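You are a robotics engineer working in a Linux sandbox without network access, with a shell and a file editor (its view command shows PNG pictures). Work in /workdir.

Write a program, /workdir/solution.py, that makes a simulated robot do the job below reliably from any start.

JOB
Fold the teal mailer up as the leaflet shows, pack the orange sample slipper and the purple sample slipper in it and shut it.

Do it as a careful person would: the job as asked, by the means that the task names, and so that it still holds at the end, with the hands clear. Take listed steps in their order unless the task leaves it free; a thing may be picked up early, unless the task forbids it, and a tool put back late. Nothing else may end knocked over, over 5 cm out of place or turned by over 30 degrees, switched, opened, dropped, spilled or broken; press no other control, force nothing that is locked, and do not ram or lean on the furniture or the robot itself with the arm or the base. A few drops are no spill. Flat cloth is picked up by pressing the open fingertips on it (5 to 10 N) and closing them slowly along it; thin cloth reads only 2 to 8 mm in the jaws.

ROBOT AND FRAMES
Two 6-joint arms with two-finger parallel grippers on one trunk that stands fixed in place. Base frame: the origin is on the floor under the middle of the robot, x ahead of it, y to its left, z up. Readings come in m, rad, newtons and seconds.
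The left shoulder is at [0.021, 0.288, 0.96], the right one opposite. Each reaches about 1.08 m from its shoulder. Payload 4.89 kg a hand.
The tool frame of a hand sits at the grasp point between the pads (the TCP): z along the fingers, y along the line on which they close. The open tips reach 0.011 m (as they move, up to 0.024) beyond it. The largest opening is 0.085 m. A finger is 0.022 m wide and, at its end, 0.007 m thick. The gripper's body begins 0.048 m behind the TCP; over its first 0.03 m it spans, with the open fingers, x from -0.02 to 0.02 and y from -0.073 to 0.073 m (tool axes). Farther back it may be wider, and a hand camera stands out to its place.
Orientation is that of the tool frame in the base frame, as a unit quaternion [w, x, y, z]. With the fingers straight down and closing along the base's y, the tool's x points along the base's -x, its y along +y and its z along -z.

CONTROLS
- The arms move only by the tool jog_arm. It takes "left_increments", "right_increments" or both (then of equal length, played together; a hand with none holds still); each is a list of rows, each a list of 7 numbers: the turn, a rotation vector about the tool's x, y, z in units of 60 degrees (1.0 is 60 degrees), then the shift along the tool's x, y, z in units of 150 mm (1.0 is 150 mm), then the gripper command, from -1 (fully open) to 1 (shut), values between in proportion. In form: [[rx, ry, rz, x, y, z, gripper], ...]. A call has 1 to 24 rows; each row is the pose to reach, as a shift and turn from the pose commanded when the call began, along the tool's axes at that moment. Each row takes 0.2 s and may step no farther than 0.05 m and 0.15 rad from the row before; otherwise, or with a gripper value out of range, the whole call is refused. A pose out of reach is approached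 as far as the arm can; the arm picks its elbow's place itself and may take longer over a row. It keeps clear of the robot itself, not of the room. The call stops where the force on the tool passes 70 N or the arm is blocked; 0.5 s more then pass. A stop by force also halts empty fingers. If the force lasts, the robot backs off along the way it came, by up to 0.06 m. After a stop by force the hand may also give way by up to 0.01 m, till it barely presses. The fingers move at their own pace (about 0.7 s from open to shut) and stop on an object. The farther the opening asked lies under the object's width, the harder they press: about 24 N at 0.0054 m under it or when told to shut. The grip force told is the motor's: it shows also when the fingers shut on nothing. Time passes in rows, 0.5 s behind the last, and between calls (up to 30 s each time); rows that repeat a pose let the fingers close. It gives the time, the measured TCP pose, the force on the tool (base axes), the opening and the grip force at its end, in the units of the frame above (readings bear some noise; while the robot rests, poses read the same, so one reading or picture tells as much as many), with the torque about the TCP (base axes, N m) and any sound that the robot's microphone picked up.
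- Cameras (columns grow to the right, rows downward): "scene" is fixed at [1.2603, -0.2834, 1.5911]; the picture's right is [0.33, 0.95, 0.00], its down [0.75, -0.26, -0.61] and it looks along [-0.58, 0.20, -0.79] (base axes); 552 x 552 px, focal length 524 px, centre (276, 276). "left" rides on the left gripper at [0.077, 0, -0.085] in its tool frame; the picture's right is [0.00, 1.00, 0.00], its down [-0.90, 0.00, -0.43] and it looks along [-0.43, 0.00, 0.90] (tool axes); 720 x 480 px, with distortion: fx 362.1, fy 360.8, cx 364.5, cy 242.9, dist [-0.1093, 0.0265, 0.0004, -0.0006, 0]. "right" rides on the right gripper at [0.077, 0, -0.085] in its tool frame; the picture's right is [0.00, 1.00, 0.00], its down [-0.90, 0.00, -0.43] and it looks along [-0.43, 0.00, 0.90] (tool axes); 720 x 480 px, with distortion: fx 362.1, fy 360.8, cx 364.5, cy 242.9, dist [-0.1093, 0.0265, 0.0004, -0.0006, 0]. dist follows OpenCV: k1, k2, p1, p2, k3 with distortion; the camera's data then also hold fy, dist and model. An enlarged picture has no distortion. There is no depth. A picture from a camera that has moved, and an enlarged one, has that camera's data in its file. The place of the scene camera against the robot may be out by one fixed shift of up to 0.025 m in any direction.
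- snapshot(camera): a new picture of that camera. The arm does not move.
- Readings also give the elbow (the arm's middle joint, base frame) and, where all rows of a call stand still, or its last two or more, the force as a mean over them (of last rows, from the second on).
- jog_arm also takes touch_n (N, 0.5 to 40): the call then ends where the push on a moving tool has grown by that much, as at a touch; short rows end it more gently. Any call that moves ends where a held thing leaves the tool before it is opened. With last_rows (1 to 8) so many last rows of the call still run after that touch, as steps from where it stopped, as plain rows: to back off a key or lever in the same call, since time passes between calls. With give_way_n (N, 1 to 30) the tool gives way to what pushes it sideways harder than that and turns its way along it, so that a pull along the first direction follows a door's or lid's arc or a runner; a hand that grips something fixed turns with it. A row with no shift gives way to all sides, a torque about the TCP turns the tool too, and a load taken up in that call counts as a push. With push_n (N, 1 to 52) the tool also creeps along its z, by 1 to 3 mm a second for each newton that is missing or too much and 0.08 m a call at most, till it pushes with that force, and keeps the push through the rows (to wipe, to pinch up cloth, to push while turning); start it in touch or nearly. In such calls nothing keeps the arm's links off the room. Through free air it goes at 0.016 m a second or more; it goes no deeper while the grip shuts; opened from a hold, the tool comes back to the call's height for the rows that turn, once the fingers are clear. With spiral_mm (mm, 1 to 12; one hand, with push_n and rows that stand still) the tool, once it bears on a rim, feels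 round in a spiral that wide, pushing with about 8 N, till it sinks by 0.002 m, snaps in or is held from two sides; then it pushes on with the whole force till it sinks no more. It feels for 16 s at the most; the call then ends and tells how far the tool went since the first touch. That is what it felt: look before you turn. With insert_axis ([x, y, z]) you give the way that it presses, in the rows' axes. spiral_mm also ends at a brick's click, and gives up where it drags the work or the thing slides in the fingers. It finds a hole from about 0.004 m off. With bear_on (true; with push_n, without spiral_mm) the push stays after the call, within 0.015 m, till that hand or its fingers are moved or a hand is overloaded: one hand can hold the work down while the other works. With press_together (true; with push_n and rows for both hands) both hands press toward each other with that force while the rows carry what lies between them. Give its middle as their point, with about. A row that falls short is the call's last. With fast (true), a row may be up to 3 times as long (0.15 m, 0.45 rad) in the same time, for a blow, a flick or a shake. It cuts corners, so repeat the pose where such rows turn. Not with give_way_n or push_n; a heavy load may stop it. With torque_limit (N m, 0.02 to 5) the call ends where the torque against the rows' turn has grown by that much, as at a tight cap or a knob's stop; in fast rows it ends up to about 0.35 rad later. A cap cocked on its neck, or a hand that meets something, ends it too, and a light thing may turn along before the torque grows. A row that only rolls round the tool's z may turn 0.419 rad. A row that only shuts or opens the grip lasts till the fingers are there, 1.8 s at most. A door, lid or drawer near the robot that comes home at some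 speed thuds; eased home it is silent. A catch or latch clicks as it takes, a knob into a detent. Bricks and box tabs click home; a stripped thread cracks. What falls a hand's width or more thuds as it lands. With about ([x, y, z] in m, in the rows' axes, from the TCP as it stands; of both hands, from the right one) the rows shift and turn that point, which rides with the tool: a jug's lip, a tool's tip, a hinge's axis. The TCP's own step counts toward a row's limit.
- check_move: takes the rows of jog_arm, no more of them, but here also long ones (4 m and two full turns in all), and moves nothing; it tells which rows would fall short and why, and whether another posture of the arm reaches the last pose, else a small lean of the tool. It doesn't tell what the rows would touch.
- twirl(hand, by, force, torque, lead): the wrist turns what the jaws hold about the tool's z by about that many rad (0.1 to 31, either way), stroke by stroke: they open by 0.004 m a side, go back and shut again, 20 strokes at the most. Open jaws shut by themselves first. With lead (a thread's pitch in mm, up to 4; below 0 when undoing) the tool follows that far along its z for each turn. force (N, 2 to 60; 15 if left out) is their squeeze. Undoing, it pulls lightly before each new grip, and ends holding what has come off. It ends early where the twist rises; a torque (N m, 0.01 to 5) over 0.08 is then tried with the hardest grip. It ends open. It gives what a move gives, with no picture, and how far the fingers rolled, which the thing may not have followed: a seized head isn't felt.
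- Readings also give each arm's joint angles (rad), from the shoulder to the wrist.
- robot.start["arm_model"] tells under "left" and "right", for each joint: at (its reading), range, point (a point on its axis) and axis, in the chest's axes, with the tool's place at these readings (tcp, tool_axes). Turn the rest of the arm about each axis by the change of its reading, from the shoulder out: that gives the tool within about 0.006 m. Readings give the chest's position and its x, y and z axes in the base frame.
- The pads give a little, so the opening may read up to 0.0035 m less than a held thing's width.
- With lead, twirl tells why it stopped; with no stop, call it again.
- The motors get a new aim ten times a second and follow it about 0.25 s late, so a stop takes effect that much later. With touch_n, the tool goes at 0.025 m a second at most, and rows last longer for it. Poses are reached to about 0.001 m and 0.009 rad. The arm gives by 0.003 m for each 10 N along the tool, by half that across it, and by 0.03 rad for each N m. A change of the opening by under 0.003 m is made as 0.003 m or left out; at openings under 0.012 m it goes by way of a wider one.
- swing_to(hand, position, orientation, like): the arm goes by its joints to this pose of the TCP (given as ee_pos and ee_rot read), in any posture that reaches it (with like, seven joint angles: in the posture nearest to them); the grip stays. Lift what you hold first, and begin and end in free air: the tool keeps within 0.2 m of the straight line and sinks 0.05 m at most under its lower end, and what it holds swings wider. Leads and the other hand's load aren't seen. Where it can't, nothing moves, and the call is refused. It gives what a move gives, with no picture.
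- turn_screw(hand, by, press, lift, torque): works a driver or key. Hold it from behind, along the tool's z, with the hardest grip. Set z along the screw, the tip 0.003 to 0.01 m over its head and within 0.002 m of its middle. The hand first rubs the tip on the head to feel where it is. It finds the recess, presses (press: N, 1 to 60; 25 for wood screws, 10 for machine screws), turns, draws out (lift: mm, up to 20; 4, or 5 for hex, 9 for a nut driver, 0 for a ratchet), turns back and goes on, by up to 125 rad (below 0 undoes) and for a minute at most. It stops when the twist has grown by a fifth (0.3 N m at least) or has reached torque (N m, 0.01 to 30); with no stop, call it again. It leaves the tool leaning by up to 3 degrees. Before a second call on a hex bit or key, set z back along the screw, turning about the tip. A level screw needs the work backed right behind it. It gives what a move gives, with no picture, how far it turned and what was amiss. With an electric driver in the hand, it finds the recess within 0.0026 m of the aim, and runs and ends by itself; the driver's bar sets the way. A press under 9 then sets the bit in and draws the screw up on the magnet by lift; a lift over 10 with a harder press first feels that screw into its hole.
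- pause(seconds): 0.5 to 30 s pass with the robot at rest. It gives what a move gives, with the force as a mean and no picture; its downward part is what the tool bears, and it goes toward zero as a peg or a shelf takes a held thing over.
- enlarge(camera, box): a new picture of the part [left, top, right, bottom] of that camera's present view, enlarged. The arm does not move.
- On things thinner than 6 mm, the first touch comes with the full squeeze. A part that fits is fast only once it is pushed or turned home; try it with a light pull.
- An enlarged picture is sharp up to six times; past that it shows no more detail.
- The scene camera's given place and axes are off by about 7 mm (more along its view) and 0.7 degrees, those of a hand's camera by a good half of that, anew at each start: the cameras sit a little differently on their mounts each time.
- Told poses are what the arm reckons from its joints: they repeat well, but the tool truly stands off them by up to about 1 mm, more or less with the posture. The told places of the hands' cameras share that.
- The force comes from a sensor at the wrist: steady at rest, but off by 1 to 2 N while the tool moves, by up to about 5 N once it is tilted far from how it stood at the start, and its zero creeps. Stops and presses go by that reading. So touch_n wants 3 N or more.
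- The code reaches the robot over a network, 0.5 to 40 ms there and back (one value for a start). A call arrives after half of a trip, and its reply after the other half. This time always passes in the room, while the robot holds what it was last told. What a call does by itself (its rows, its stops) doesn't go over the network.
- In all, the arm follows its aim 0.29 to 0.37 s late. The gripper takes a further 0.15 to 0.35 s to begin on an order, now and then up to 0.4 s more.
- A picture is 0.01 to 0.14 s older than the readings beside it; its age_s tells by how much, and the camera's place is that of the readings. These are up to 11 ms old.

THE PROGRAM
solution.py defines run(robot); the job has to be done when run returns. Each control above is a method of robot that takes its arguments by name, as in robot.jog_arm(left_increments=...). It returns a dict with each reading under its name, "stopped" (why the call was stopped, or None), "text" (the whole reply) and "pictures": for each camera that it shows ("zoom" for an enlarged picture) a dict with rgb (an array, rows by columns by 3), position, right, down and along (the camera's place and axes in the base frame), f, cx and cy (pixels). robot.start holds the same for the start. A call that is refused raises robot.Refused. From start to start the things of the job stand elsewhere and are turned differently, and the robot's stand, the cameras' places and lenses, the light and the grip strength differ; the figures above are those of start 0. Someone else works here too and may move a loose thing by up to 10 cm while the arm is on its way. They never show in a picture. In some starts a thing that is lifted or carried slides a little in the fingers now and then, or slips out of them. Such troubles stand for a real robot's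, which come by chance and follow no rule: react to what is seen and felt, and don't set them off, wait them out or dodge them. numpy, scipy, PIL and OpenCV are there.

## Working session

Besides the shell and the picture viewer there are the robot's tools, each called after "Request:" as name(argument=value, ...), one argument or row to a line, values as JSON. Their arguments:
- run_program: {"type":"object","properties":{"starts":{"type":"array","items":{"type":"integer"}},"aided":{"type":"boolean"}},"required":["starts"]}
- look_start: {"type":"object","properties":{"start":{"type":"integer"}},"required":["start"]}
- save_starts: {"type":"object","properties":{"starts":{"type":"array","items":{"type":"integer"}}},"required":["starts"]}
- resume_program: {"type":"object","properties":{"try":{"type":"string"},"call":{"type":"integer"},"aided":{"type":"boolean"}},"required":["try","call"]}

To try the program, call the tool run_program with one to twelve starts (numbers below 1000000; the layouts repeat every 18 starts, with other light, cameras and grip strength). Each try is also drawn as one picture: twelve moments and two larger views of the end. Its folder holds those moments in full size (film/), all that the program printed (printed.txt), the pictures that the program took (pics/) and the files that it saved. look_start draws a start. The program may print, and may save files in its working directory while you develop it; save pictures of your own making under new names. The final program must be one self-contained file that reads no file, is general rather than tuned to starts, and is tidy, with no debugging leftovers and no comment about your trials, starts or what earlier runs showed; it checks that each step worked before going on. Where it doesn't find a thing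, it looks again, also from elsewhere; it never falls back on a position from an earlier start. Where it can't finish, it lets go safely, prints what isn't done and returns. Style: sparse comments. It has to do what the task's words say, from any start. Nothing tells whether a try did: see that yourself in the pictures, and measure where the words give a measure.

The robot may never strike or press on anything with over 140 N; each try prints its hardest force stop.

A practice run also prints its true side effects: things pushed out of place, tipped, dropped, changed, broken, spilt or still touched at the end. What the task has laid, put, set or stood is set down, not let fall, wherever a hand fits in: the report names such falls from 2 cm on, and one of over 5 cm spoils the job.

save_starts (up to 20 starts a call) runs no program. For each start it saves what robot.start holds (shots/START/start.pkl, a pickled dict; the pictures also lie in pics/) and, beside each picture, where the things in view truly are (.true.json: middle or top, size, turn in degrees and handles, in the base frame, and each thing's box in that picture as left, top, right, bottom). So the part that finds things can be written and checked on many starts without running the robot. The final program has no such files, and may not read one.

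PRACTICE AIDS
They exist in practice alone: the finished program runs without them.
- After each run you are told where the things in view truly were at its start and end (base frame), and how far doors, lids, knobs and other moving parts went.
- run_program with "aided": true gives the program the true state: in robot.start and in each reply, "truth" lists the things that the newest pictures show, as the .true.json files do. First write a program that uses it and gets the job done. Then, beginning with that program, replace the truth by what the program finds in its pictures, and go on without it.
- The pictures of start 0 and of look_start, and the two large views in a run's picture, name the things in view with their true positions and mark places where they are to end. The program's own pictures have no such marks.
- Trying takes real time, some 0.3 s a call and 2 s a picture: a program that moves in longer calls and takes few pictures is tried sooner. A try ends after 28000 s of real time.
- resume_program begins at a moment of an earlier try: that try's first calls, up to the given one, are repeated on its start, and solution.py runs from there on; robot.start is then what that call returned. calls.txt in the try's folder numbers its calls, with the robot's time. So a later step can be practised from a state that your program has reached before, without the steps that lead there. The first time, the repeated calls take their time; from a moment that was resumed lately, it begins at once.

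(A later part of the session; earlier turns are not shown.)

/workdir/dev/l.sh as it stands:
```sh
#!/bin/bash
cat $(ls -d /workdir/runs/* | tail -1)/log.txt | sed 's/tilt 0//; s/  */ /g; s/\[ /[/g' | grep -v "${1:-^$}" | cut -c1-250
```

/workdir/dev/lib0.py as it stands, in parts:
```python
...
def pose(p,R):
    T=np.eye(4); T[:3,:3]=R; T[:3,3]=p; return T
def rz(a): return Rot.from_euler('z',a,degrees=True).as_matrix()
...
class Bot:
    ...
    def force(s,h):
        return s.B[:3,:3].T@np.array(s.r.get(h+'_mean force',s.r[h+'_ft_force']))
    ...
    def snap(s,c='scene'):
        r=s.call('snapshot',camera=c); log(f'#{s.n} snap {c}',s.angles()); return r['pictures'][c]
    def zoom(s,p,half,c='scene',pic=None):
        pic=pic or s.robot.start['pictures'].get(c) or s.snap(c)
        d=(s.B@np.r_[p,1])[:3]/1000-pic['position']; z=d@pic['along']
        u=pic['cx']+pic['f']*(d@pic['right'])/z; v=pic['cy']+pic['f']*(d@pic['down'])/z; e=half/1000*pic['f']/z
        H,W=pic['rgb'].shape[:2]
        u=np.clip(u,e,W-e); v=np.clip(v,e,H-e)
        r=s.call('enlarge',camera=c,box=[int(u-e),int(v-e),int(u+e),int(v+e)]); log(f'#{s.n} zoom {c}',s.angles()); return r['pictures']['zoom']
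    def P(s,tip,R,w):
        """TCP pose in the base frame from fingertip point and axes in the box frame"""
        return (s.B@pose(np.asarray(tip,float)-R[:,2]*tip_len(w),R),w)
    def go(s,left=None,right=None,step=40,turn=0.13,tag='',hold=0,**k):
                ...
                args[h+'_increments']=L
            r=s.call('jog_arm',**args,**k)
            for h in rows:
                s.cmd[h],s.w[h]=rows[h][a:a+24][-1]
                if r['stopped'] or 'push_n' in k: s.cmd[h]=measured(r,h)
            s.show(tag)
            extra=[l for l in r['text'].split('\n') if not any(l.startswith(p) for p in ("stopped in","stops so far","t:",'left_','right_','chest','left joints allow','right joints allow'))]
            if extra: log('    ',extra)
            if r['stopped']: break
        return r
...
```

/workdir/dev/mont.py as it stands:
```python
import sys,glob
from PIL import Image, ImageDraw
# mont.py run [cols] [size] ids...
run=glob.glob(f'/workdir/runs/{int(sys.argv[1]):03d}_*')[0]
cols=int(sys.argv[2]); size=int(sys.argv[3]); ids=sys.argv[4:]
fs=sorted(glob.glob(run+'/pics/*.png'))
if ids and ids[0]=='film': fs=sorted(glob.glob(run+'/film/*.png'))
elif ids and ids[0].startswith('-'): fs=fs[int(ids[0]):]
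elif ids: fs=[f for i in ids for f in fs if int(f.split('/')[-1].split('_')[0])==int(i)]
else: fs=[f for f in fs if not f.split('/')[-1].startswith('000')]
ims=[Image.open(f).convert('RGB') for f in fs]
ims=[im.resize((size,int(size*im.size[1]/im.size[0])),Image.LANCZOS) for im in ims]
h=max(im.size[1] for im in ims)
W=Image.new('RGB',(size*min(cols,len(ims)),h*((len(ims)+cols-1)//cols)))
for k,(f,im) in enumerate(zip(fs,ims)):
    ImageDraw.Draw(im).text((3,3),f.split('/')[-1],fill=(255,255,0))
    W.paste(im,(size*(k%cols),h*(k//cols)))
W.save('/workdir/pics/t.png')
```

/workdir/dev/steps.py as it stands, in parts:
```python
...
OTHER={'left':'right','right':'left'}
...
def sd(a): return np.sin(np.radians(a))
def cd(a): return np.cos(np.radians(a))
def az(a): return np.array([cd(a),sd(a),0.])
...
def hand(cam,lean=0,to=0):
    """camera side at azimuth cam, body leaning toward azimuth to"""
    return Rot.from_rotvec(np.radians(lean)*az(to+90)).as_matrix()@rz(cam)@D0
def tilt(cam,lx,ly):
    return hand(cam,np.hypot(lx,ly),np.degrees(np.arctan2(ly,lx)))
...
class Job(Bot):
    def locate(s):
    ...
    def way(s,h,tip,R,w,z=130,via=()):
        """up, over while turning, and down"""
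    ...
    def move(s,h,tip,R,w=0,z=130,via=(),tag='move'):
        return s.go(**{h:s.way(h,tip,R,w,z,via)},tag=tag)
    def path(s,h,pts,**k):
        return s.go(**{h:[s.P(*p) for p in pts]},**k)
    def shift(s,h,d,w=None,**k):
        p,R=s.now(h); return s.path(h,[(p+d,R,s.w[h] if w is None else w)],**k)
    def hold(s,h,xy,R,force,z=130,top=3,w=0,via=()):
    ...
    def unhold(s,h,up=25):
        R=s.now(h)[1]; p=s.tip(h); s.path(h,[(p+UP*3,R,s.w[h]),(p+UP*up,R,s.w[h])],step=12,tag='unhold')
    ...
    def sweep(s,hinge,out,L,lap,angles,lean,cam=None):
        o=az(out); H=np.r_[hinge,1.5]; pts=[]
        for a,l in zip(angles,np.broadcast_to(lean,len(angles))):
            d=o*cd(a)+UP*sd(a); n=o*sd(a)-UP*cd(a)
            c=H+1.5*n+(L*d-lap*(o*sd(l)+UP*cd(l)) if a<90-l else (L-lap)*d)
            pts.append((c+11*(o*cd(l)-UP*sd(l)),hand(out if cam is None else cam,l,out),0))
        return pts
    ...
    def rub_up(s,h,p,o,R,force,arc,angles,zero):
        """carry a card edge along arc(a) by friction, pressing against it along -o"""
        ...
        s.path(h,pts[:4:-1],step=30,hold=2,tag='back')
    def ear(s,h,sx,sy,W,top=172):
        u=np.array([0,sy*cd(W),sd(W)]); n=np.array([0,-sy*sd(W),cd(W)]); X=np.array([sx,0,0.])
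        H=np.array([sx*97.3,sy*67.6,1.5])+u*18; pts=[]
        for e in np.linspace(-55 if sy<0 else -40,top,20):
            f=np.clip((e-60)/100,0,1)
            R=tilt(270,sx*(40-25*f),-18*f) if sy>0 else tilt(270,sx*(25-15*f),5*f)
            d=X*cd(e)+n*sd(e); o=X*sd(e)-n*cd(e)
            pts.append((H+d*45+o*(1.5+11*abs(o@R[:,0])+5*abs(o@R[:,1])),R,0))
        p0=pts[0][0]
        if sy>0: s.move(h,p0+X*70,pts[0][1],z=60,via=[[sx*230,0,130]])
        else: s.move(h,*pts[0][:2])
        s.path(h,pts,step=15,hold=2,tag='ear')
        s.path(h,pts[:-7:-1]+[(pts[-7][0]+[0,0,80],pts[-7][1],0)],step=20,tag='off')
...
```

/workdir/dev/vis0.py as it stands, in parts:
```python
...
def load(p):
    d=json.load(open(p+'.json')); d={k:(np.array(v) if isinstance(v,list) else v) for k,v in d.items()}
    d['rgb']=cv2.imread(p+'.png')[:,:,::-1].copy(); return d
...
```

```bash
cd /workdir; dev/l.sh ' hold \| bite ' ; python3 dev/mont.py 19 2 500 -2
```

```text
#1 snap scene F=79 B=69 rfe=-17 lbe=-1 rbe=-1 Lid=9 Tk=2 | box [640. 38. 742.] yaw -33.0 
located [639.6 37.9] -32.9
#2 t=130 unhold L[20.7 201.4 197.7] f[0.7 0.3 0. ] w0 R[157.2 -15.8 120.8] f[-0.2 -0.5 -0.5] w0 F=79 B=68 rfe=-17 lbe=-1 rbe=-1 Lid=9 Tk=2 | box [-0.6 -0.2 2. ] yaw -33.0 
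#3 t=135 move L[-220.1 199.9 200.8] f[-0.5 -0.1 -0.4] w0 R[157.7 -15.9 120.7] f[-0.3 -0.6 -0.5] w0 F=79 B=68 rfe=-17 rbe=-1 Lid=9 Tk=2 | box [-0.6 -0.2 2. ] yaw -33.0 
#4 t=138 move L[-220.2 -0.1 131.5] f[0. 0.4 -0.5] w0 R[157.6 -15.8 120.7] f[-0.3 -0.1 -0.5] w0 lfe=-17 rfe=-17 lbe=-1 rbe=-1 | box [-0.6 -0.2 2. ] yaw -33.0 
#5 t=141 move L[-35.6 -0.7 15.8] f[0.3 -0.9 0.2] w0 R[157.6 -15.8 120.7] f[-0.4 -0.3 -0.9] w0 F=79 B=68 lfe=-17 rfe=-17 lbe=-1 Lid=9 | box [-0.6 -0.2 2. ] yaw -33.0 
#8 t=147 move L[-35.2 -0.5 5.9] f[1.8 -0.2 17.5] w0 R[111.4 -116. 1.3] f[-3.3 -3.9 17.3] w0 F=79 B=68 lfe=-17 rfe=-17 lbe=-1 Lid=9 | box [-0.6 -0.2 1. ] yaw -33.0 
#9 t=152 ear L[-37.8 -2.2 5.8] f[-4.2 -3.3 19.6] w0 R[53.5 -52.8 11.3] f[3.9 5.9 6. ] w0 F=54 B=67 lfe=-6 rfe=172 lbe=-1 rbe=-1 Lid=8 | box [-3.4 0.3 1. ] yaw -31.0 
#10 t=155 off L[-37.8 -2.2 5.8] f[-4.4 -3.2 19.5] w0 R[94.5 -27.7 91.5] f[0. 0. -0.4] w0 F=63 B=67 lfe=-8 rfe=93 lbe=-1 rbe=-1 Lid=8 | box [-3.4 0.3 1. ] yaw -31.0 
#11 t=158 move L[-37.7 -2.2 5.8] f[-4.4 -3.2 19.8] w0 R[207.6 -6.7 109.6] f[-0.6 -0.6 -0.5] w0 F=63 B=67 lfe=-8 rfe=93 lbe=-1 Lid=8 | box [-3.4 0.3 1. ] yaw -31.0 
 ['right hand out of reach, approached as far as the arm can: row 7 (row 7: joint 3 at its end (1 is at the shoulder); short by 0.021 m and 0.035 rad)']
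#12 t=163 ear L[-37.7 -2.2 5.8] f[-3.4 -2.9 19.2] w0 R[66.3 -56.9 100.5] f[-0.1 -0.6 0. ] w0 F=63 B=67 lfe=-8 rfe=93 lbe=-1 Lid=8 | box [-3.4 0.3 1. ] yaw -31.0 
#13 t=164 ear L[-37.7 -2.1 5.8] f[-4. -3.1 19.6] w0 R[66.3 -57. 100.5] f[0.2 -0.6 -0.3] w0 F=63 B=67 lfe=-8 rfe=93 lbe=-1 Lid=8 | box [-3.4 0.3 1. ] yaw -31.0 
#14 t=167 off L[-37.6 -2.1 5.8] f[-3.7 -3.2 19.2] w0 R[84.8 -81.7 197.6] f[-0. -0.5 -0.2] w0 F=63 B=67 lfe=-8 rfe=93 lbe=-1 rbe=-1 Lid=8 | box [-3.4 0.3 1. ] yaw -31.0 
#15 t=170 move L[-37.6 -2.1 5.8] f[-3.6 -3.1 19.7] w0 R[183.6 -141.5 255.8] f[-0. -0.1 -1.1] w0 F=63 B=67 lfe=-8 rfe=93 lbe=-1 rbe=-1 Lid=8 | box [-3.4 0.3 1. ] yaw -31.0 
#16 t=173 unhold L[-37.9 -2.7 136.4] f[-0.7 -1.3 0. ] w0 R[184. -141.3 255.6] f[-0.2 -0. -0.6] w0 F=63 B=67 lfe=-9 rfe=93 lbe=-1 Lid=8 Tk=1 | box [-3.4 0.3 2. ] yaw -31.0 
#17 snap scene F=63 B=67 lfe=-9 rfe=93 lbe=-1 Lid=8 Tk=1 | box [-3.4 0.3 2. ] yaw -31.0 
#18 zoom scene F=63 B=67 lfe=-9 rfe=93 lbe=-1 Lid=8 Tk=1 | box [-3.4 0.3 2. ] yaw -31.0 
#19 t=178 move L[-37.8 -2.7 136.3] f[0.2 -1.4 0.3] w0 R[50.5 -116.1 87.2] f[-0.1 -0.2 -0.3] w0 F=63 B=67 lfe=-9 rfe=93 lbe=-1 Lid=8 Tk=1 | box [-3.4 0.3 2. ] yaw -31.0 
#25 t=189 move L[-114.7 -115.2 14. ] f[0.9 -3.5 5.4] w0 R[61.2 -117. 39. ] f[-0.1 -0.3 -0.2] w0 F=57 B=64 lfe=-8 rfe=93 lbe=-1 rbe=-1 | box [-6.5 12.6 2. ] yaw -28.0 
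#26 t=194 ear L[-55.2 -53.8 23.8] f[-0. -0.5 -0.7] w0 R[61.1 -117. 39. ] f[0.1 -0.6 -0. ] w0 F=70 B=63 lfe=-12 rfe=93 lbe=-1 Lid=8 | box [9.8 64.8 2. ] yaw -40.0 
#27 t=197 off L[-97.5 -26.6 109.4] f[0.3 -1.1 -0.2] w0 R[61. -116.9 39. ] f[-0.1 -0.6 0. ] w0 F=70 B=63 lfe=-12 rfe=93 lbe=-1 | box [9.8 64.8 2. ] yaw -40.0 
#28 t=201 move L[-195.3 107.6 6. ] f[0.5 -1.6 0.4] w0 R[61.2 -116.8 38.9] f[-0. -0.4 -0.9] w0 F=70 B=63 lfe=-12 rfe=93 lbe=-1 | box [9.8 64.8 2. ] yaw -40.0 
#29 t=206 ear L[-54.3 58.1 25.1] f[-0.7 -0.9 0.4] w0 R[61.1 -117. 39. ] f[0.2 -0.6 -0.6] w0 F=70 B=63 lfe=-12 rfe=93 lbe=-1 Lid=8 | box [19.8 64.1 2. ] yaw -40.0 
#30 t=207 ear L[-54.2 58.1 25.2] f[-1. -1.2 0.6] w0 R[61.1 -117. 39. ] f[0.1 -0.5 -0.5] w0 F=70 B=63 lfe=-12 rfe=93 lbe=-1 Lid=8 | box [19.8 64.1 2. ] yaw -40.0 
#31 t=210 off L[-93. 30.9 115.3] f[0.1 -2. -0.3] w0 R[61.1 -117. 39. ] f[0.1 -0.5 -0.3] w0 F=70 B=63 lfe=-12 rfe=93 lbe=-1 Lid=8 | box [19.8 64.1 2. ] yaw -40.0 
#32 t=212 move L[-200.2 -30.5 151.7] f[-0.1 -1.3 -0.9] w0 R[61. -116.9 38.9] f[0.1 -0.7 -0.6] w0 F=70 lfe=-12 rfe=93 lbe=-1 rbe=-1 | box [19.8 64.1 2. ] yaw -40.0 
#33 t=217 unhold L[-200.2 -30.5 151.7] f[-0.4 -0.9 -0.4] w0 R[43.9 -229.2 247.3] f[-0.1 -0.6 -0.7] w0 F=70 B=63 lfe=-12 rfe=93 lbe=-1 Lid=8 Tk=1 | box [19.8 64.1 2. ] yaw -40.0 
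#34 snap scene F=70 B=63 lfe=-12 rfe=93 lbe=-1 Lid=8 Tk=1 | box [19.8 64.1 2. ] yaw -40.0 
#35 zoom scene F=70 B=63 lfe=-12 rfe=93 lbe=-1 Lid=8 Tk=1 | box [19.8 64.1 2. ] yaw -40.0 
```

View /workdir/pics/t.png

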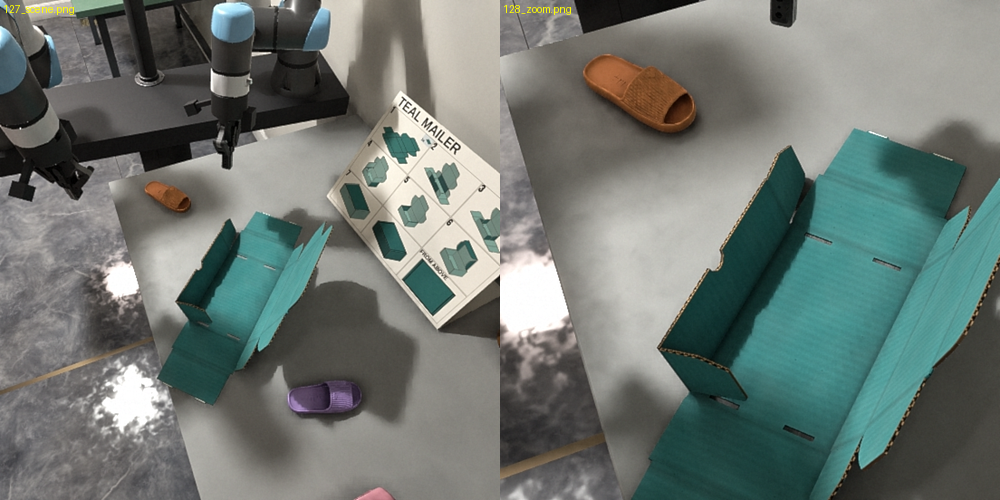

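```bash
cd /workdir
python3 - <<'E'
s=open('/workdir/dev/lib0.py').read()
s=s.replace("            if r['stopped']: break","            if 'out of reach' in r['text']: raise RuntimeError('reach')\n            if r['stopped']: break")
open('/workdir/dev/lib0.py','w').write(s)
s=open('/workdir/dev/steps.py').read()
i=s.index("    def ear(s,h")
s=s[:i]+'''    def ear(s,h,sx,sy,W,top=174):
        u=np.array([0,sy*cd(W),sd(W)]); n=np.array([0,-sy*sd(W),cd(W)]); X=np.array([sx,0,0.])
        H=np.array([sx*97.3,sy*67.6,1.5])+u*22; pts=[]
        for e in np.linspace(-45 if sy<0 else -15,top,20):
            f=np.clip((e-60)/100,0,1)
            R=tilt(270,sx*(22-12*f),-15-3*f) if sy>0 else tilt(270,sx*(12-7*f),3*f)
            d=X*cd(e)+n*sd(e); o=X*sd(e)-n*cd(e); r=np.interp(e,[0,60],[54 if sy>0 else 47,45])
            p=H+d*r+o*(1.5+11*abs(o@R[:,0])+5*abs(o@R[:,1])); p[2]=max(p[2],14)
            pts.append((p,R,0))
        p0=pts[0][0]
        if sy>0: s.move(h,p0+X*35,pts[0][1],z=90,via=[[sx*200,0,130]])
        else: s.move(h,*pts[0][:2])
        s.path(h,pts,step=15,hold=2,tag='ear')
        s.path(h,pts[:-8:-1]+[(pts[-8][0]+[0,0,80],pts[-8][1],0)],step=20,tag='off')
    def ears(s,sx,F,B):
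        h='right' if sx>0 else 'left'; g=OTHER[h]; a=90+90*sx
        s.hold(g,(-35*sx,0),hand(a,20,a),20)
        s.ear(h,sx,-1,F); s.ear(h,sx,1,B)
        s.move(h,[sx*200,-30,150],tilt(270,sx*15,0))
        s.unhold(g,130)
    def tap(s,h,sx):
        R=hand(270)
        s.move(h,[sx*50,-125,45],R); s.path(h,[([sx*50,-80,45],R,0),([sx*50,-110,45],R,0)],step=12,tag='tap')
        s.move(h,[sx*120,165,150],R,z=150,via=[[sx*210,-60,150],[sx*210,165,150]]); s.path(h,[([sx*120,72,165],R,0),([sx*120,130,160],R,0),([sx*210,130,160],R,0),([sx*210,-60,160],R,0)],step=20,tag='tap')
    def side_up(s,sx):
        h='right' if sx>0 else 'left'; g=OTHER[h]; a=90+90*sx; R=hand(270); L=115
        s.move(h,[sx*(100.5+L),-90,10],R); zero=s.force(h)
        s.hold(g,(-35*sx,0),hand(a,20,a),48)
        r=lambda a: L-1.2*min(1,a/25)**2
        arc=lambda a: np.array([sx*(100.5+r(a)*cd(a)),-62.4,r(a)*sd(a)-0.8])
        s.rub_up(h,arc(0),az(270),R,7,arc,[4,10,16,22,28,35,44,56,70,84,65,50],zero)
        s.shift(h,[0,-30,0])
    def roll(s,sx):
        h='right' if sx>0 else 'left'; R=hand(270); w=56
        def at(x,z,w): return ([sx*(x+w/2),0,z],R,w)
        pts=[at(100.5+134*cd(a)+12,1.5+134*sd(a)-20,w) for a in np.arange(25,91,5.)]
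        s.move(h,pts[0][0],R,w,z=150)
        s.path(h,pts,step=15,tag='raise')
        pts=[at(96-48*cd(a)+4+6*sd(a),68+48*sd(a)+2,w) for a in np.arange(75,-1,-7.5)]
        s.path(h,pts[:5],step=10,tag='roll'); s.path(h,pts[5:],step=10,tag='roll'); s.zoom([sx*60,0,50],150)
        for a in (-15,-30,-45,-60,-75):
            r=46+a/15; x=96-r*cd(a)+1.5*sd(a)
            s.path(h,[at(x,68+r*sd(a)+1.5*cd(a),104-x)],step=6,hold=1,tag=f'down {a}')
        s.path(h,[([sx*97,0,28],R,12)],step=6,hold=2,tag='pinch')
        s.path(h,[([sx*97,0,28],R,0)],hold=2,tag='pinch'); s.zoom([sx*60,0,50],150)
        s.path(h,[([sx*97,0,28],R,30)],hold=2,tag='open')
        s.shift(h,[0,0,130])
'''
open('/workdir/dev/steps.py','w').write(s)
E
cat > solution.py <<'E'
import sys; sys.path.insert(0,'/workdir/dev')
from steps import *
def run(robot):
    b=Job(robot); b.snap(); b.locate()
    b.unhold('right',130)
    b.move('left',[-220,200,200],hand(180),z=200); b.move('left',[-220,0,130],hand(180))
    b.hold('left',(-35,0),hand(180,20,180),20)
    b.ear('right',1,-1,79); b.ear('right',1,1,69); b.tap('right',1); b.unhold('left'); b.zoom([0,0,50],220); b.locate()
    b.side_up(1); b.roll(1); b.zoom([60,0,50],150)
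E
```

```text
(no output)
```

Request:
resume_program(
  try="018_start4",
  call=62,
  aided=true,
)

```text
start 4: the program crashed; ended at 176 s after 16 calls; force stops 0; side effects: gift box is still touched; picture: runs/020_start4/film.png
truly, at the start (base frame, m): teal mailer middle [0.698, 0.018, 0.741], turned -5.0 degrees; orange sample slipper middle [0.366, -0.021, 0.761], turned -50.0 degrees; teal mailer inside top [0.698, 0.022, 0.743], turned -5.0 degrees; purple sample slipper middle [0.955, 0.184, 0.761], turned -9.0 degrees; teal mailer left lid wing middle [0.6, 0.226, 0.741], turned to 0.0 degrees (shut 90.0, open 0.0); teal mailer lid middle [0.713, 0.215, 0.741], turned to -0.0 degrees (shut 90.0, open 0.0); teal mailer left back ear middle [0.578, 0.126, 0.741], turned to 0.0 degrees (shut 90.0, open 0.0); teal mailer tuck flap middle [0.721, 0.31, 0.741], turned to -0.0 degrees (shut 90.0, open 0.0); teal mailer back wall middle [0.706, 0.117, 0.741], turned to -0.0 degrees (shut 90.0, open 0.0); mailer leaflet middle [0.656, 0.509, 0.873], turned 12.0 degrees; teal mailer left front ear middle [0.562, -0.071, 0.741], turned to -0.0 degrees (shut 90.0, open 0.0); teal mailer right lid wing middle [0.827, 0.208, 0.741], turned to 0.0 degrees (shut 90.0, open 0.0); teal mailer left outer wall middle [0.565, 0.028, 0.741], turned to 0.0 degrees (shut 90.0, open 0.0); teal mailer left wall top middle [0.529, 0.031, 0.741], turned to 0.0 degrees (shut 90.0, open 0.0); teal mailer front wall middle [0.69, -0.082, 0.741], turned to 0.0 degrees (shut 90.0, open 0.0); teal mailer left inner wall middle [0.494, 0.034, 0.741], turned to 0.0 degrees (shut 90.0, open 0.0)
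truly, at the end (base frame, m): teal mailer middle [0.626, 0.044, 0.741], turned -31.0 degrees; orange sample slipper middle [0.366, -0.021, 0.761], turned -50.0 degrees; teal mailer inside top [0.628, 0.047, 0.743], turned -31.0 degrees; purple sample slipper middle [0.955, 0.184, 0.761], turned -9.0 degrees; teal mailer front wall middle [0.588, -0.019, 0.773], turned to 79.5 degrees (shut 90.0, open 0.0); teal mailer back wall middle [0.67, 0.118, 0.769], turned to 56.2 degrees (shut 90.0, open 0.0); teal mailer left outer wall middle [0.511, 0.112, 0.742], turned to 0.1 degrees (shut 90.0, open 0.0); teal mailer left front ear middle [0.476, 0.041, 0.771], turned to -11.8 degrees (shut 90.0, open 0.0); teal mailer left back ear middle [0.56, 0.183, 0.767], turned to -1.2 degrees (shut 90.0, open 0.0); teal mailer right lid wing middle [0.792, 0.1, 0.856], turned to 0.1 degrees (shut 90.0, open 0.0); teal mailer right front ear middle [0.686, -0.042, 0.778], turned to 93.0 degrees (shut 90.0, open 0.0); teal mailer left wall top middle [0.48, 0.131, 0.742], turned to -0.0 degrees (shut 90.0, open 0.0); teal mailer right back ear middle [0.74, 0.045, 0.784], turned to 90.2 degrees (shut 90.0, open 0.0); teal mailer lid middle [0.694, 0.158, 0.855], turned to 7.6 degrees (shut 90.0, open 0.0); teal mailer right outer wall middle [0.741, -0.024, 0.742], turned to 0.1 degrees (shut 90.0, open 0.0); teal mailer right inner wall middle [0.802, -0.061, 0.742], turned to 0.7 degrees (shut 90.0, open 0.0)
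truly, parts that move: teal mailer left lid wing turns from 90 (shut) to 0 (open) degrees: 0 at the start, 0 to 0.1 on the way, 0.1 at the end; teal mailer lid turns from 90 (shut) to 0 (open) degrees: -0 at the start, -0 to 8.6 on the way, 7.6 at the end; teal mailer left back ear turns from 90 (shut) to 0 (open) degrees: 0 at the start, -1.2 to 0 on the way, -1.2 at the end; teal mailer tuck flap turns from 90 (shut) to 0 (open) degrees: -0 at the start, -0 to 1.5 on the way, 1.5 at the end; teal mailer back wall turns from 90 (shut) to 0 (open) degrees: -0 at the start, -0 to 68.6 on the way, 56.2 at the end; teal mailer left front ear turns from 90 (shut) to 0 (open) degrees: -0 at the start, -17.2 to -0 on the way, -11.8 at the end; teal mailer right lid wing turns from 90 (shut) to 0 (open) degrees: 0 at the start, 0 to 0.1 on the way, 0.1 at the end; teal mailer left outer wall turns from 90 (shut) to 0 (open) degrees: 0 at the start, 0 to 0.2 on the way, 0.1 at the end
Traceback (most recent call last):
  File "solution.py", line 8, in run
    b.ear('right',1,-1,79); b.ear('right',1,1,69); b.tap('right',1); b.unhold('left'); b.zoom([0,0,50],220); b.locate()
                                                   ~~~~~^^^^^^^^^^^
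  File "/workdir/dev/steps.py", line 166, in tap
    s.move(h,[sx*120,165,150],R,z=150,via=[[sx*210,-60,150],[sx*210,165,150]]); s.path(h,[([sx*120,72,165],R,0),([sx*120,130,160],R,0),([sx*210,130,160],R,0),([sx*210,-60,160],R,0)],step=20,tag='tap')
    ~~~~~~^^^^^^^^^^^^^^^^^^^^^^^^^^^^^^^^^^^^^^^^^^^^^^^^^^^^^^^^^^^^^^^^^^^^
  File "/workdir/dev/steps.py", line 50, in move
    return s.go(**{h:s.way(h,tip,R,w,z,via)},tag=tag)
           ~~~~^^^^^^^^^^^^^^^^^^^^^^^^^^^^^^^^^^^^^^
  File "/workdir/dev/lib0.py", line 101, in go
    if 'out of reach' in r['text']: raise RuntimeError('reach')
                                    ^^^^^^^^^^^^^^^^^^^^^^^^^^^
RuntimeError: reach
```

```bash
cd /workdir; dev/l.sh ' hold \| bite \|snap' | sed 's/ L\[[^w]*w0//' ; python3 dev/mont.py 20 4 400 -8
```

```text
located [639.6 37.9] -32.9
#2 t=130 unhold R[157.7 -16.1 121. ] f[-0.1 -0.3 -0.9] w0 F=79 B=68 rfe=-17 lbe=-1 rbe=-1 Lid=9 Tk=2 | box [-0.6 -0.2 1. ] yaw -33.0 
#3 t=135 move R[158. -16.2 120.9] f[-0.4 0.1 -0.2] w0 F=79 B=68 rfe=-17 rbe=-1 Lid=9 Tk=2 | box [-0.6 -0.2 1. ] yaw -33.0 
#4 t=138 move R[158. -16.2 120.9] f[-0.6 0.3 -0.4] w0 lfe=-17 rfe=-17 lbe=-1 rbe=-1 | box [-0.6 -0.2 1. ] yaw -33.0 
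#5 t=141 move R[158. -16.2 120.8] f[-0.5 -0.1 -0.7] w0 F=79 B=68 lfe=-17 rfe=-17 lbe=-1 Lid=9 | box [-0.6 -0.2 1. ] yaw -33.0 
#8 t=147 move R[119. -115.9 0.7] f[-0.6 -1.7 4.7] w0 F=79 B=68 lfe=-17 rfe=-17 lbe=-1 Lid=9 | box [-0.6 -0.2 1. ] yaw -33.0 
#9 t=152 ear R[53. -55.6 13.5] f[4.5 4.3 4.8] w0 F=43 B=66 lfe=-4 rfe=172 lbe=-1 rbe=-1 rT=1 Lid=8 | box [-4.5 2. 1. ] yaw -30.0 
#10 t=156 off R[99.2 -29.5 95.5] f[0.3 -0.1 -0.9] w0 F=62 B=66 lfe=-8 rfe=93 lbe=-1 rbe=-1 rT=1 Lid=8 | box [-4.5 2. 1. ] yaw -30.0 
#11 t=158 move R[179.6 94.8 3.6] f[-2. -5.4 14.7] w0 F=63 B=66 lfe=-8 rfe=93 lbe=-1 rbe=-1 rT=1 | box [-4.5 2. 1. ] yaw -30.0 
#12 t=164 ear R[50.5 59.2 10.3] f[0.6 -1.1 0.4] w0 F=67 B=56 lfe=-10 rfe=93 lbe=-1 rbe=172 Lid=8 | box [-14.8 -2.3 1. ] yaw -31.0 
#13 t=168 off R[91.4 31.5 101.1] f[-0.1 -0.8 -0.6] w0 F=67 B=56 lfe=-11 rfe=93 lbe=-1 rbe=90 rI=1 | box [-14.8 -2.3 1. ] yaw -31.0 
#14 t=170 move R[47.4 -127. 29.3] f[0.1 -0.2 -0.2] w0 F=67 B=56 lfe=-11 rfe=93 lbe=-1 rbe=90 Lid=8 | box [-14.8 -2.3 1. ] yaw -31.0 
#15 t=172 tap R[47.6 -111.8 29.3] f[0.4 0.1 -0.4] w0 F=80 B=56 lfe=-12 rfe=93 lbe=-1 rbe=90 Lid=8 | box [-14.8 -2.3 1. ] yaw -31.0 
#16 t=176 move R[207. 89. 131.7] f[0.1 -0.3 -0.8] w0 F=80 B=56 lfe=-12 rfe=93 lbe=-1 rbe=90 rI=1 Lid=8 | box [-14.8 -2.3 1. ] yaw -31.0 
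 ['right hand out of reach, approached as far as the arm can: row 14 (row 14: joint 3 at its end (1 is at the shoulder); short by 0.037 m and 0.0 rad)']
```

```bash
cd /workdir; python3 - <<'E'
import pickle,json,numpy as np
st=pickle.load(open('shots/4/start.pkl','rb'))
print([k for k in st])
print(json.dumps(st['arm_model'],default=lambda a:np.round(a,4).tolist())[:2600])
print(st['left_joint angles'],st['right_joint angles'],st['chest position'],st['chest axes'],st['left_ee_pos'],st['left_elbow'])
print(st['text'][-600:])
E
python3 -c "import mujoco" ; python3 -c "import numba"; python3 -c "import scipy,cv2,numpy;print(scipy.__version__,cv2.__version__,numpy.__version__)"
```

```text
['stopped', 'text', 't', 'left_ee_pos', 'left_ee_rot', 'left_ft_force', 'left_torque', 'left_width', 'left_grasp_force', 'left_joint angles', 'left_elbow', 'right_ee_pos', 'right_ee_rot', 'right_ft_force', 'right_torque', 'right_width', 'right_grasp_force', 'right_joint angles', 'right_elbow', 'chest position', 'chest axes', 'pictures', 'arm_model']
{"left": {"at": [0.08639, 0.21607, 0.0, 1.5961, 1.812, 1.57097, 0.08657], "range": [[-2.96706, 2.96706], [-1.65806, 1.95477], [0.0, 0.0], [0.03491, 2.86234], [-1.15192, 4.76475], [-2.96706, 2.96706], [-3.05433, 3.05433]], "point": [[0.06, 0.42, 0.0], [0.0481, 0.2825, 0.0], [0.0481, 0.2825, 0.0], [0.1502, 0.4052, 0.4151], [0.5294, 0.3723, 0.3214], [0.5184, 0.2458, 0.3214], [0.618, 0.2372, 0.2213]], "axis": [[0.0, 0.0, -1.0], [0.0863, 0.9963, 0.0], [0.0, 0.0, 0.0], [0.0863, 0.9963, 0.0], [-0.0863, -0.9963, 0.0], [0.9963, -0.0863, -0.0004], [0.0003, -0.0002, 1.0]], "slides": [false, false, false, false, false, false, false], "tcp": [0.618, 0.2372, 0.0793], "tool_axes": [[-1.0, -0.0001, 0.0003], [-0.0001, 1.0, 0.0002], [-0.0003, 0.0002, -1.0]]},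 "right": {"at": [0.2625, 0.10681, 0.0, 1.62769, 1.73486, 1.5701, 0.26215], "range": [[-2.96706, 2.96706], [-1.65806, 1.95477], [0.0, 0.0], [0.03491, 2.86234], [-1.15192, 4.76475], [-2.96706, 2.96706], [-3.05433, 3.05433]], "point": [[0.06, -0.42, 0.0], [0.0242, -0.2867, 0.0], [0.0242, -0.2867, 0.0], [0.102, -0.4015, 0.4226], [0.4755, -0.3011, 0.3587], [0.4425, -0.1784, 0.3587], [0.5391, -0.1524, 0.2587]], "axis": [[0.0, 0.0, 1.0], [-0.2596, 0.9657, 0.0], [0.0, 0.0, 0.0], [-0.2596, 0.9657, 0.0], [0.2596, -0.9657, 0.0], [-0.9657, -0.2596, -0.0004], [0.0002, 0.0008, -1.0]], "slides": [false, false, false, false, false, false, false], "tcp": [0.5391, -0.1523, 0.1167], "tool_axes": [[-1.0, -0.0005, -0.0002], [-0.0005, 1.0, 0.0008], [0.0002, 0.0008, -1.0]]}}
[0.086, 0.216, 0.0, 1.597, 1.812, 1.571, 0.087] [0.262, 0.106, 0.0, 1.628, 1.735, 1.571, 0.262] [-0.0, -0.0001, 0.9599] [[1.0, -0.0005, 0.0], [0.0005, 1.0, 0.0], [0.0, 0.0, 1.0]] [0.618, 0.2369, 1.0393] [0.15, 0.4052, 1.3749]

left_ft_force: [0.0, 0.0, 0.0]
left_torque: [0.0, 0.0, 0.0]
left_width: 0.0852
left_grasp_force: 0.0
left_joint angles: [0.086, 0.216, 0.0, 1.597, 1.812, 1.571, 0.087]
left_elbow: [0.15, 0.4052, 1.3749]
right_ee_pos: [0.5389, -0.1525, 1.0767]
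right_ee_rot: [0.0, 0.0, 1.0, 0.0]
right_ft_force: [0.0, 0.0, 0.0]
right_torque: [0.0, 0.0, 0.0]
right_width: 0.0852
right_grasp_force: 0.1
right_joint angles: [0.262, 0.106, 0.0, 1.628, 1.735, 1.571, 0.262]
right_elbow: [0.102, -0.4023, 1.3829]
chest position: [-0.0, -0.0001, 0.9599]
chest axes: [[1.0, -0.0005, 0.0], [0.0005, 1.0, 0.0], [0.0, 0.0, 1.0]]
1.16.1 4.12.0 2.3.5Traceback (most recent call last):
  File "<string>", line 1, in <module>
    import numba
ModuleNotFoundError: No module named 'numba'
```

```bash
cd /workdir
cat >> dev/steps.py <<'E'
    def carry(s,h,goal,yaw,W):
        """move the blank by its front wall"""
        R=hand(0 if h=='right' else 180); x=35 if h=='right' else -35
        s.move(h,[x,-67.6-22*cd(W),40],R,45)
        s.path(h,[([x,-67.6,40],R,0)],hold=3,tag='pinch')
        a=np.degrees(np.arctan2(s.B[1,0],s.B[0,0])); B0=s.B; way=[]
        for f in np.linspace(0,1,9)[1:]:
            s.B=pose(B0[:3,3]*(1-f)+np.r_[goal,740]*f,rz(a*(1-f)+yaw*f)); way.append(s.P([x,-67.6,40],R,0))
        s.go(**{h:way},step=15,turn=0.06,tag='carry',hold=1)
        s.path(h,[([x,-67.6,40],R,40)],hold=3,tag='open'); s.shift(h,[0,0,90])
    def back3(s,top=165):
        h='left'; A=np.arange(55,top+1,5.)
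        pts=s.sweep((0,67.6),90,64.7,14,A,np.interp(A,[65,125],[46,15]),cam=90)
        s.move(h,pts[0][0]+[0,40,0],pts[0][1],z=130)
        s.path(h,pts[:-3],step=15,hold=1,tag='push')
        for p in pts[-3:]: s.path(h,[p],step=4,tag='over')
        s.path(h,pts[::-1][1:]+[(pts[0][0]+[0,40,60],pts[0][1],0)],step=20,tag='back')
E
cat > solution.py <<'E'
import sys; sys.path.insert(0,'/workdir/dev')
from steps import *
def run(robot):
    b=Job(robot); b.snap(); b.locate()
    b.unhold('right',60); b.hold('right',(160,-15),hand(0,30,0),35)
    h='left'
    pts=b.sweep((20,67.6),90,254.4,20,np.arange(30,141,5.),20,cam=90)
    b.move(h,pts[0][0]+[0,15,0],pts[0][1],z=230)
    b.path(h,pts,step=25,hold=1,tag='push')
    b.path(h,pts[:3:-1],step=30,tag='back')
    b.back3(); b.unhold('right',130); b.zoom([0,0,50],220); b.locate()
    b.move('left',[-240,150,200],hand(180),z=200); b.move('left',[-240,0,200],hand(180),z=200)
    b.carry('right',(570,70),-65,79); b.zoom([0,0,50],220)
E
grep -n "" runs/018_start4/calls.txt | sed -n '50,57p'
```

```text
50:50 99.5 s jog_arm
51:51 101.4 s jog_arm
52:52 102.5 s jog_arm
53:53 102.5 s snapshot
54:54 102.5 s enlarge
55:55 104.8 s jog_arm
56:56 107.3 s jog_arm
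57:57 108.6 s jog_arm
```

Request:
resume_program(
  try="018_start4",
  call=55,
  aided=true,
)

```text
start 4: the program ran to its end; ended at 166 s after 27 calls; force stops 0; side effects: none; picture: runs/021_start4/film.png
truly, at the start (base frame, m): teal mailer middle [0.698, 0.018, 0.741], turned -5.0 degrees; orange sample slipper middle [0.366, -0.021, 0.761], turned -50.0 degrees; teal mailer inside top [0.698, 0.022, 0.743], turned -5.0 degrees; purple sample slipper middle [0.955, 0.184, 0.761], turned -9.0 degrees; teal mailer left lid wing middle [0.6, 0.226, 0.741], turned to 0.0 degrees (shut 90.0, open 0.0); teal mailer lid middle [0.713, 0.215, 0.741], turned to -0.0 degrees (shut 90.0, open 0.0); teal mailer left back ear middle [0.578, 0.126, 0.741], turned to 0.0 degrees (shut 90.0, open 0.0); teal mailer tuck flap middle [0.721, 0.31, 0.741], turned to -0.0 degrees (shut 90.0, open 0.0); teal mailer back wall middle [0.706, 0.117, 0.741], turned to -0.0 degrees (shut 90.0, open 0.0); mailer leaflet middle [0.656, 0.509, 0.873], turned 12.0 degrees; teal mailer left front ear middle [0.562, -0.071, 0.741], turned to -0.0 degrees (shut 90.0, open 0.0); teal mailer right lid wing middle [0.827, 0.208, 0.741], turned to 0.0 degrees (shut 90.0, open 0.0); teal mailer left outer wall middle [0.565, 0.028, 0.741], turned to 0.0 degrees (shut 90.0, open 0.0); teal mailer left wall top middle [0.529, 0.031, 0.741], turned to 0.0 degrees (shut 90.0, open 0.0); teal mailer front wall middle [0.69, -0.082, 0.741], turned to 0.0 degrees (shut 90.0, open 0.0); teal mailer left inner wall middle [0.494, 0.034, 0.741], turned to 0.0 degrees (shut 90.0, open 0.0)
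truly, at the end (base frame, m): teal mailer middle [0.571, 0.07, 0.741], turned -65.0 degrees; orange sample slipper middle [0.366, -0.021, 0.761], turned -50.0 degrees; teal mailer inside top [0.574, 0.071, 0.743], turned -65.0 degrees; purple sample slipper middle [0.955, 0.184, 0.761], turned -9.0 degrees; teal mailer front wall middle [0.504, 0.038, 0.773], turned to 79.1 degrees (shut 90.0, open 0.0); teal mailer right front ear middle [0.55, -0.08, 0.77], turned to -17.1 degrees (shut 90.0, open 0.0); teal mailer lid middle [0.657, 0.11, 0.87], turned to 0.6 degrees (shut 90.0, open 0.0); teal mailer right lid wing middle [0.705, 0.007, 0.871], turned to 0.1 degrees (shut 90.0, open 0.0); teal mailer back wall middle [0.638, 0.101, 0.773], turned to 77.6 degrees (shut 90.0, open 0.0); teal mailer right outer wall middle [0.627, -0.051, 0.742], turned to 0.0 degrees (shut 90.0, open 0.0); teal mailer left front ear middle [0.443, 0.149, 0.77], turned to -17.2 degrees (shut 90.0, open 0.0); teal mailer tuck flap middle [0.674, 0.118, 0.962], turned to 1.4 degrees (shut 90.0, open 0.0); teal mailer left lid wing middle [0.609, 0.213, 0.871], turned to 0.1 degrees (shut 90.0, open 0.0); teal mailer right wall top middle [0.643, -0.084, 0.742], turned to -0.2 degrees (shut 90.0, open 0.0); teal mailer right back ear middle [0.698, -0.011, 0.771], turned to -13.2 degrees (shut 90.0, open 0.0); teal mailer left outer wall middle [0.514, 0.191, 0.742], turned to 0.1 degrees (shut 90.0, open 0.0)
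truly, parts that move: teal mailer left lid wing turns from 90 (shut) to 0 (open) degrees: 0 at the start, 0 to 0.1 on the way, 0.1 at the end; teal mailer lid turns from 90 (shut) to 0 (open) degrees: -0 at the start, -0 to 12.3 on the way, 0.6 at the end; teal mailer left back ear turns from 90 (shut) to 0 (open) degrees: 0 at the start, -30 to 0 on the way, -13.2 at the end; teal mailer tuck flap turns from 90 (shut) to 0 (open) degrees: -0 at the start, -0 to 1.9 on the way, 1.4 at the end; teal mailer back wall turns from 90 (shut) to 0 (open) degrees: -0 at the start, -0 to 149.8 on the way, 77.6 at the end; teal mailer left front ear turns from 90 (shut) to 0 (open) degrees: -0 at the start, -17.2 to -0 on the way, -17.2 at the end; teal mailer right lid wing turns from 90 (shut) to 0 (open) degrees: 0 at the start, 0 to 0.1 on the way, 0.1 at the end; teal mailer left outer wall turns from 90 (shut) to 0 (open) degrees: 0 at the start, 0 to 0.1 on the way, 0.1 at the end
```

```bash
cd /workdir; dev/l.sh ' hold \| bite \|snap' ; tail -5 runs/021*/calls.txt; python3 dev/mont.py 21 4 400 -4
```

```text
located [639.6 37.8] -32.8
#2 t=107 unhold L[-123. 205. 163.6] f[0.1 0.1 -0.4] w0 R[24.8 -1. 125.8] f[0.5 -0. -0.5] w0 F=79 B=34 lfe=-17 rfe=-17 Tk=1 | box [0.2 0.4 1. ] yaw -33.0 
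#3 t=109 move L[-123.5 205. 163.7] f[-0.8 0.2 0. ] w0 R[160.3 -14.4 16.3] f[-0.2 -0.4 -0.4] w0 F=79 B=34 rfe=-17 Tk=1 | box [0.2 0.4 1. ] yaw -33.0 
#6 t=116 move L[19.3 306.2 105.5] f[1.3 0.8 -1.1] w0 R[160.3 -14.5 7.3] f[0.4 0. 33.2] w0 F=79 B=34 rfe=-17 Tk=1 | box [0.2 0.4 2. ] yaw -33.0 
#7 t=122 push L[18.4 -100.9 150.3] f[2.1 0.6 -0.1] w0 R[160.2 -14.5 7.3] f[1.1 -0.2 32.6] w0 F=79 B=134 lfe=-17 rfe=-17 Lid=8 Tk=1 | box [0.2 0.4 2. ] yaw -33.0 
#8 t=126 back L[18.8 235.6 172.9] f[1. 0.6 0. ] w0 R[160.3 -14.6 7.3] f[0.7 -0.6 32.8] w0 F=79 B=62 lfe=-17 rfe=-17 Lid=1 Tk=1 | box [0.2 0.4 2. ] yaw -33.0 
#9 t=129 move L[-0.5 144.8 34.6] f[2.9 1.6 -0.8] w0 R[160.2 -14.5 7.3] f[0.5 -0.3 32.4] w0 F=79 B=62 rfe=-17 Lid=1 Tk=1 | box [0.2 0.4 2. ] yaw -33.0 
#10 t=134 push L[-0.7 38.4 31.9] f[-4.8 9.1 12.8] w0 R[160.3 -14.5 7.4] f[0.8 -0.1 32.2] w0 F=79 B=141 rfe=-17 lbe=-7 rbe=-7 Lid=1 Tk=1 | box [0.2 0.4 1. ] yaw -33.0 
#11 t=135 over L[-1. 36.3 29.5] f[-5.3 9.5 15.5] w0 R[160.3 -14.5 7.4] f[1.3 0. 31.9] w0 F=79 B=144 rfe=-17 lbe=-15 rbe=-15 Lid=1 Tk=1 | box [0.2 0.4 1. ] yaw -33.0 
#12 t=136 over L[-0.9 34.9 27.3] f[-6.2 9.9 19.8] w0 R[160.3 -14.6 7.4] f[1.4 -0.2 31.4] w0 F=79 B=147 lfe=-17 rfe=-17 lbe=-23 rbe=-23 Lid=1 | box [0.2 0.4 1. ] yaw -33.0 
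#13 t=137 over L[-0.9 33.7 25.2] f[-7.5 10.2 24. ] w0 R[160.3 -14.6 7.4] f[1.5 0.1 31.4] w0 F=79 B=150 lfe=-17 rfe=-17 lbe=-30 rbe=-30 Lid=1 | box [0.2 0.4 1. ] yaw -33.0 
#14 t=143 back L[-1.1 124.8 64.5] f[3. 1.3 -1.4] w0 R[160.3 -14.6 7.3] f[0.8 -0.2 32.2] w0 F=79 B=83 rfe=-17 lbe=-13 rbe=-13 Lid=1 Tk=1 | box [0.2 0.4 2. ] yaw -33.0 
#15 t=144 back L[-1.3 145.1 95.1] f[2.4 0.7 -1.6] w0 R[160.3 -14.6 7.3] f[0.9 -0.1 32.2] w0 F=79 B=83 rfe=-17 lbe=-13 rbe=-13 Lid=1 Tk=1 | box [0.2 0.4 2. ] yaw -33.0 
#16 t=147 unhold L[-0.4 145.3 94.2] f[2.5 1. -1.9] w0 R[160.9 -13.9 136.7] f[-0.3 -0.4 -1.2] w0 F=79 B=83 rfe=-17 lbe=-13 rbe=-13 Lid=1 Tk=1 | box [0.2 0.4 2. ] yaw -33.0 
#18 zoom scene F=79 B=83 rfe=-17 lbe=-13 rbe=-13 Lid=1 Tk=1 | box [0.2 0.4 2. ] yaw -33.0 
located [639.6 37.9] -32.9
#19 t=153 move L[-241.1 149.4 200.8] f[-0.1 -0.3 0.2] w0 R[160.9 -13.9 136.9] f[-0.7 -0.3 -0.4] w0 F=79 B=83 rfe=-17 lbe=-13 rbe=-13 Lid=1 Tk=1 | box [0.2 0.3 2. ] yaw -33.0 
#20 t=154 move L[-241.4 -0.3 201.2] f[-0.4 -0.1 -0.1] w0 R[160.8 -14. 136.8] f[-0.7 -0.6 -0.4] w0 F=79 B=83 rfe=-17 rbe=-13 Lid=1 Tk=1 | box [0.2 0.3 2. ] yaw -33.0 
#21 t=158 move L[-241.3 -0.4 201.2] f[-0.5 -0.9 -0.9] w0 R[35.2 -71.1 40.1] f[0.4 -0.3 -0.5] w45 F=79 B=83 lfe=-17 rfe=-17 rbe=-13 Lid=1 | box [0.2 0.3 2. ] yaw -33.0 
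#22 t=159 pinch L[-241.4 -0.3 201.2] f[-0.9 -0.7 -0.8] w0 R[35. -67. 39.9] f[0.6 -0.3 -0.1] w3 F=90 B=80 lfe=-17 rfe=-17 rbe=-13 Lid=1 | box [0.2 0.3 2. ] yaw -33.0 
#23 t=163 carry L[-145.6 -79.2 201.2] f[-0.4 -1.1 -1.2] w0 R[35.4 -66.9 40.5] f[0.3 0.1 -0.6] w3 F=90 B=78 lfe=-17 rfe=-17 rbe=-13 Lid=1 | box [0.4 0.9 2. ] yaw -65.0 
#24 t=165 open L[-145.6 -79.2 201.2] f[-0.4 -1.1 -0.8] w0 R[34.9 -67.3 40.7] f[0.8 0.1 -0.7] w40 F=79 B=78 lfe=-17 rfe=-17 rbe=-13 Lid=1 | box [0.4 0.9 1. ] yaw -65.0 
#25 t=166 L[-145.6 -79.2 201.2] f[-0.3 -1.2 -0.8] w0 R[35.1 -67.3 130.2] f[0.4 -0.3 -1.2] w40 F=79 B=78 lfe=-17 rfe=-17 rbe=-13 Lid=1 Tk=1 | box [0.4 0.9 1. ] yaw -65.0 
#27 zoom scene F=79 B=78 lfe=-17 rfe=-17 rbe=-13 Lid=1 Tk=1 | box [0.4 0.9 1. ] yaw -65.0 
78 163.1 s jog_arm
79 164.6 s jog_arm
80 165.9 s jog_arm
81 165.9 s snapshot
82 166.0 s enlarge
```

```bash
cd /workdir; python3 - <<'E'
s=open('/workdir/dev/steps.py').read()
i=s.index("    def tap(s,h,sx):"); j=s.index("    def side_up")
s=s[:i]+'''    def tap(s,h,sx):
        R=hand(270)
        s.move(h,[sx*50,-120,45],R); s.path(h,[([sx*50,-80,45],R,0),([sx*50,-110,45],R,0)],step=12,tag='tap')
        s.move(h,[sx*170,140,165],R,z=150,via=[[sx*190,-60,150],[sx*200,60,165]]); s.path(h,[([sx*125,140,165],R,0),([sx*125,72,168],R,0),([sx*125,120,165],R,0),([sx*200,120,165],R,0),([sx*200,-60,165],R,0)],step=20,tag='tap')
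'''+s[j:]
open('/workdir/dev/steps.py','w').write(s)
E
cat > solution.py <<'E'
import sys; sys.path.insert(0,'/workdir/dev')
from steps import *
def run(robot):
    b=Job(robot); b.snap(); b.locate()
    b.move('right',[200,-60,150],hand(270))
    b.ears(1,79,78); b.zoom([0,0,50],220); b.locate()
    b.ears(-1,70,70); b.zoom([0,0,50],220); b.locate()
    b.move('right',[200,-60,150],hand(270))
    b.hold('left',(-35,0),hand(180,20,180),20); b.tap('right',1); b.unhold('left',130); b.zoom([0,0,50],220); b.locate()
    b.side_up(1); b.roll(1); b.zoom([60,0,50],150)
E
```

```text
(no output)
```

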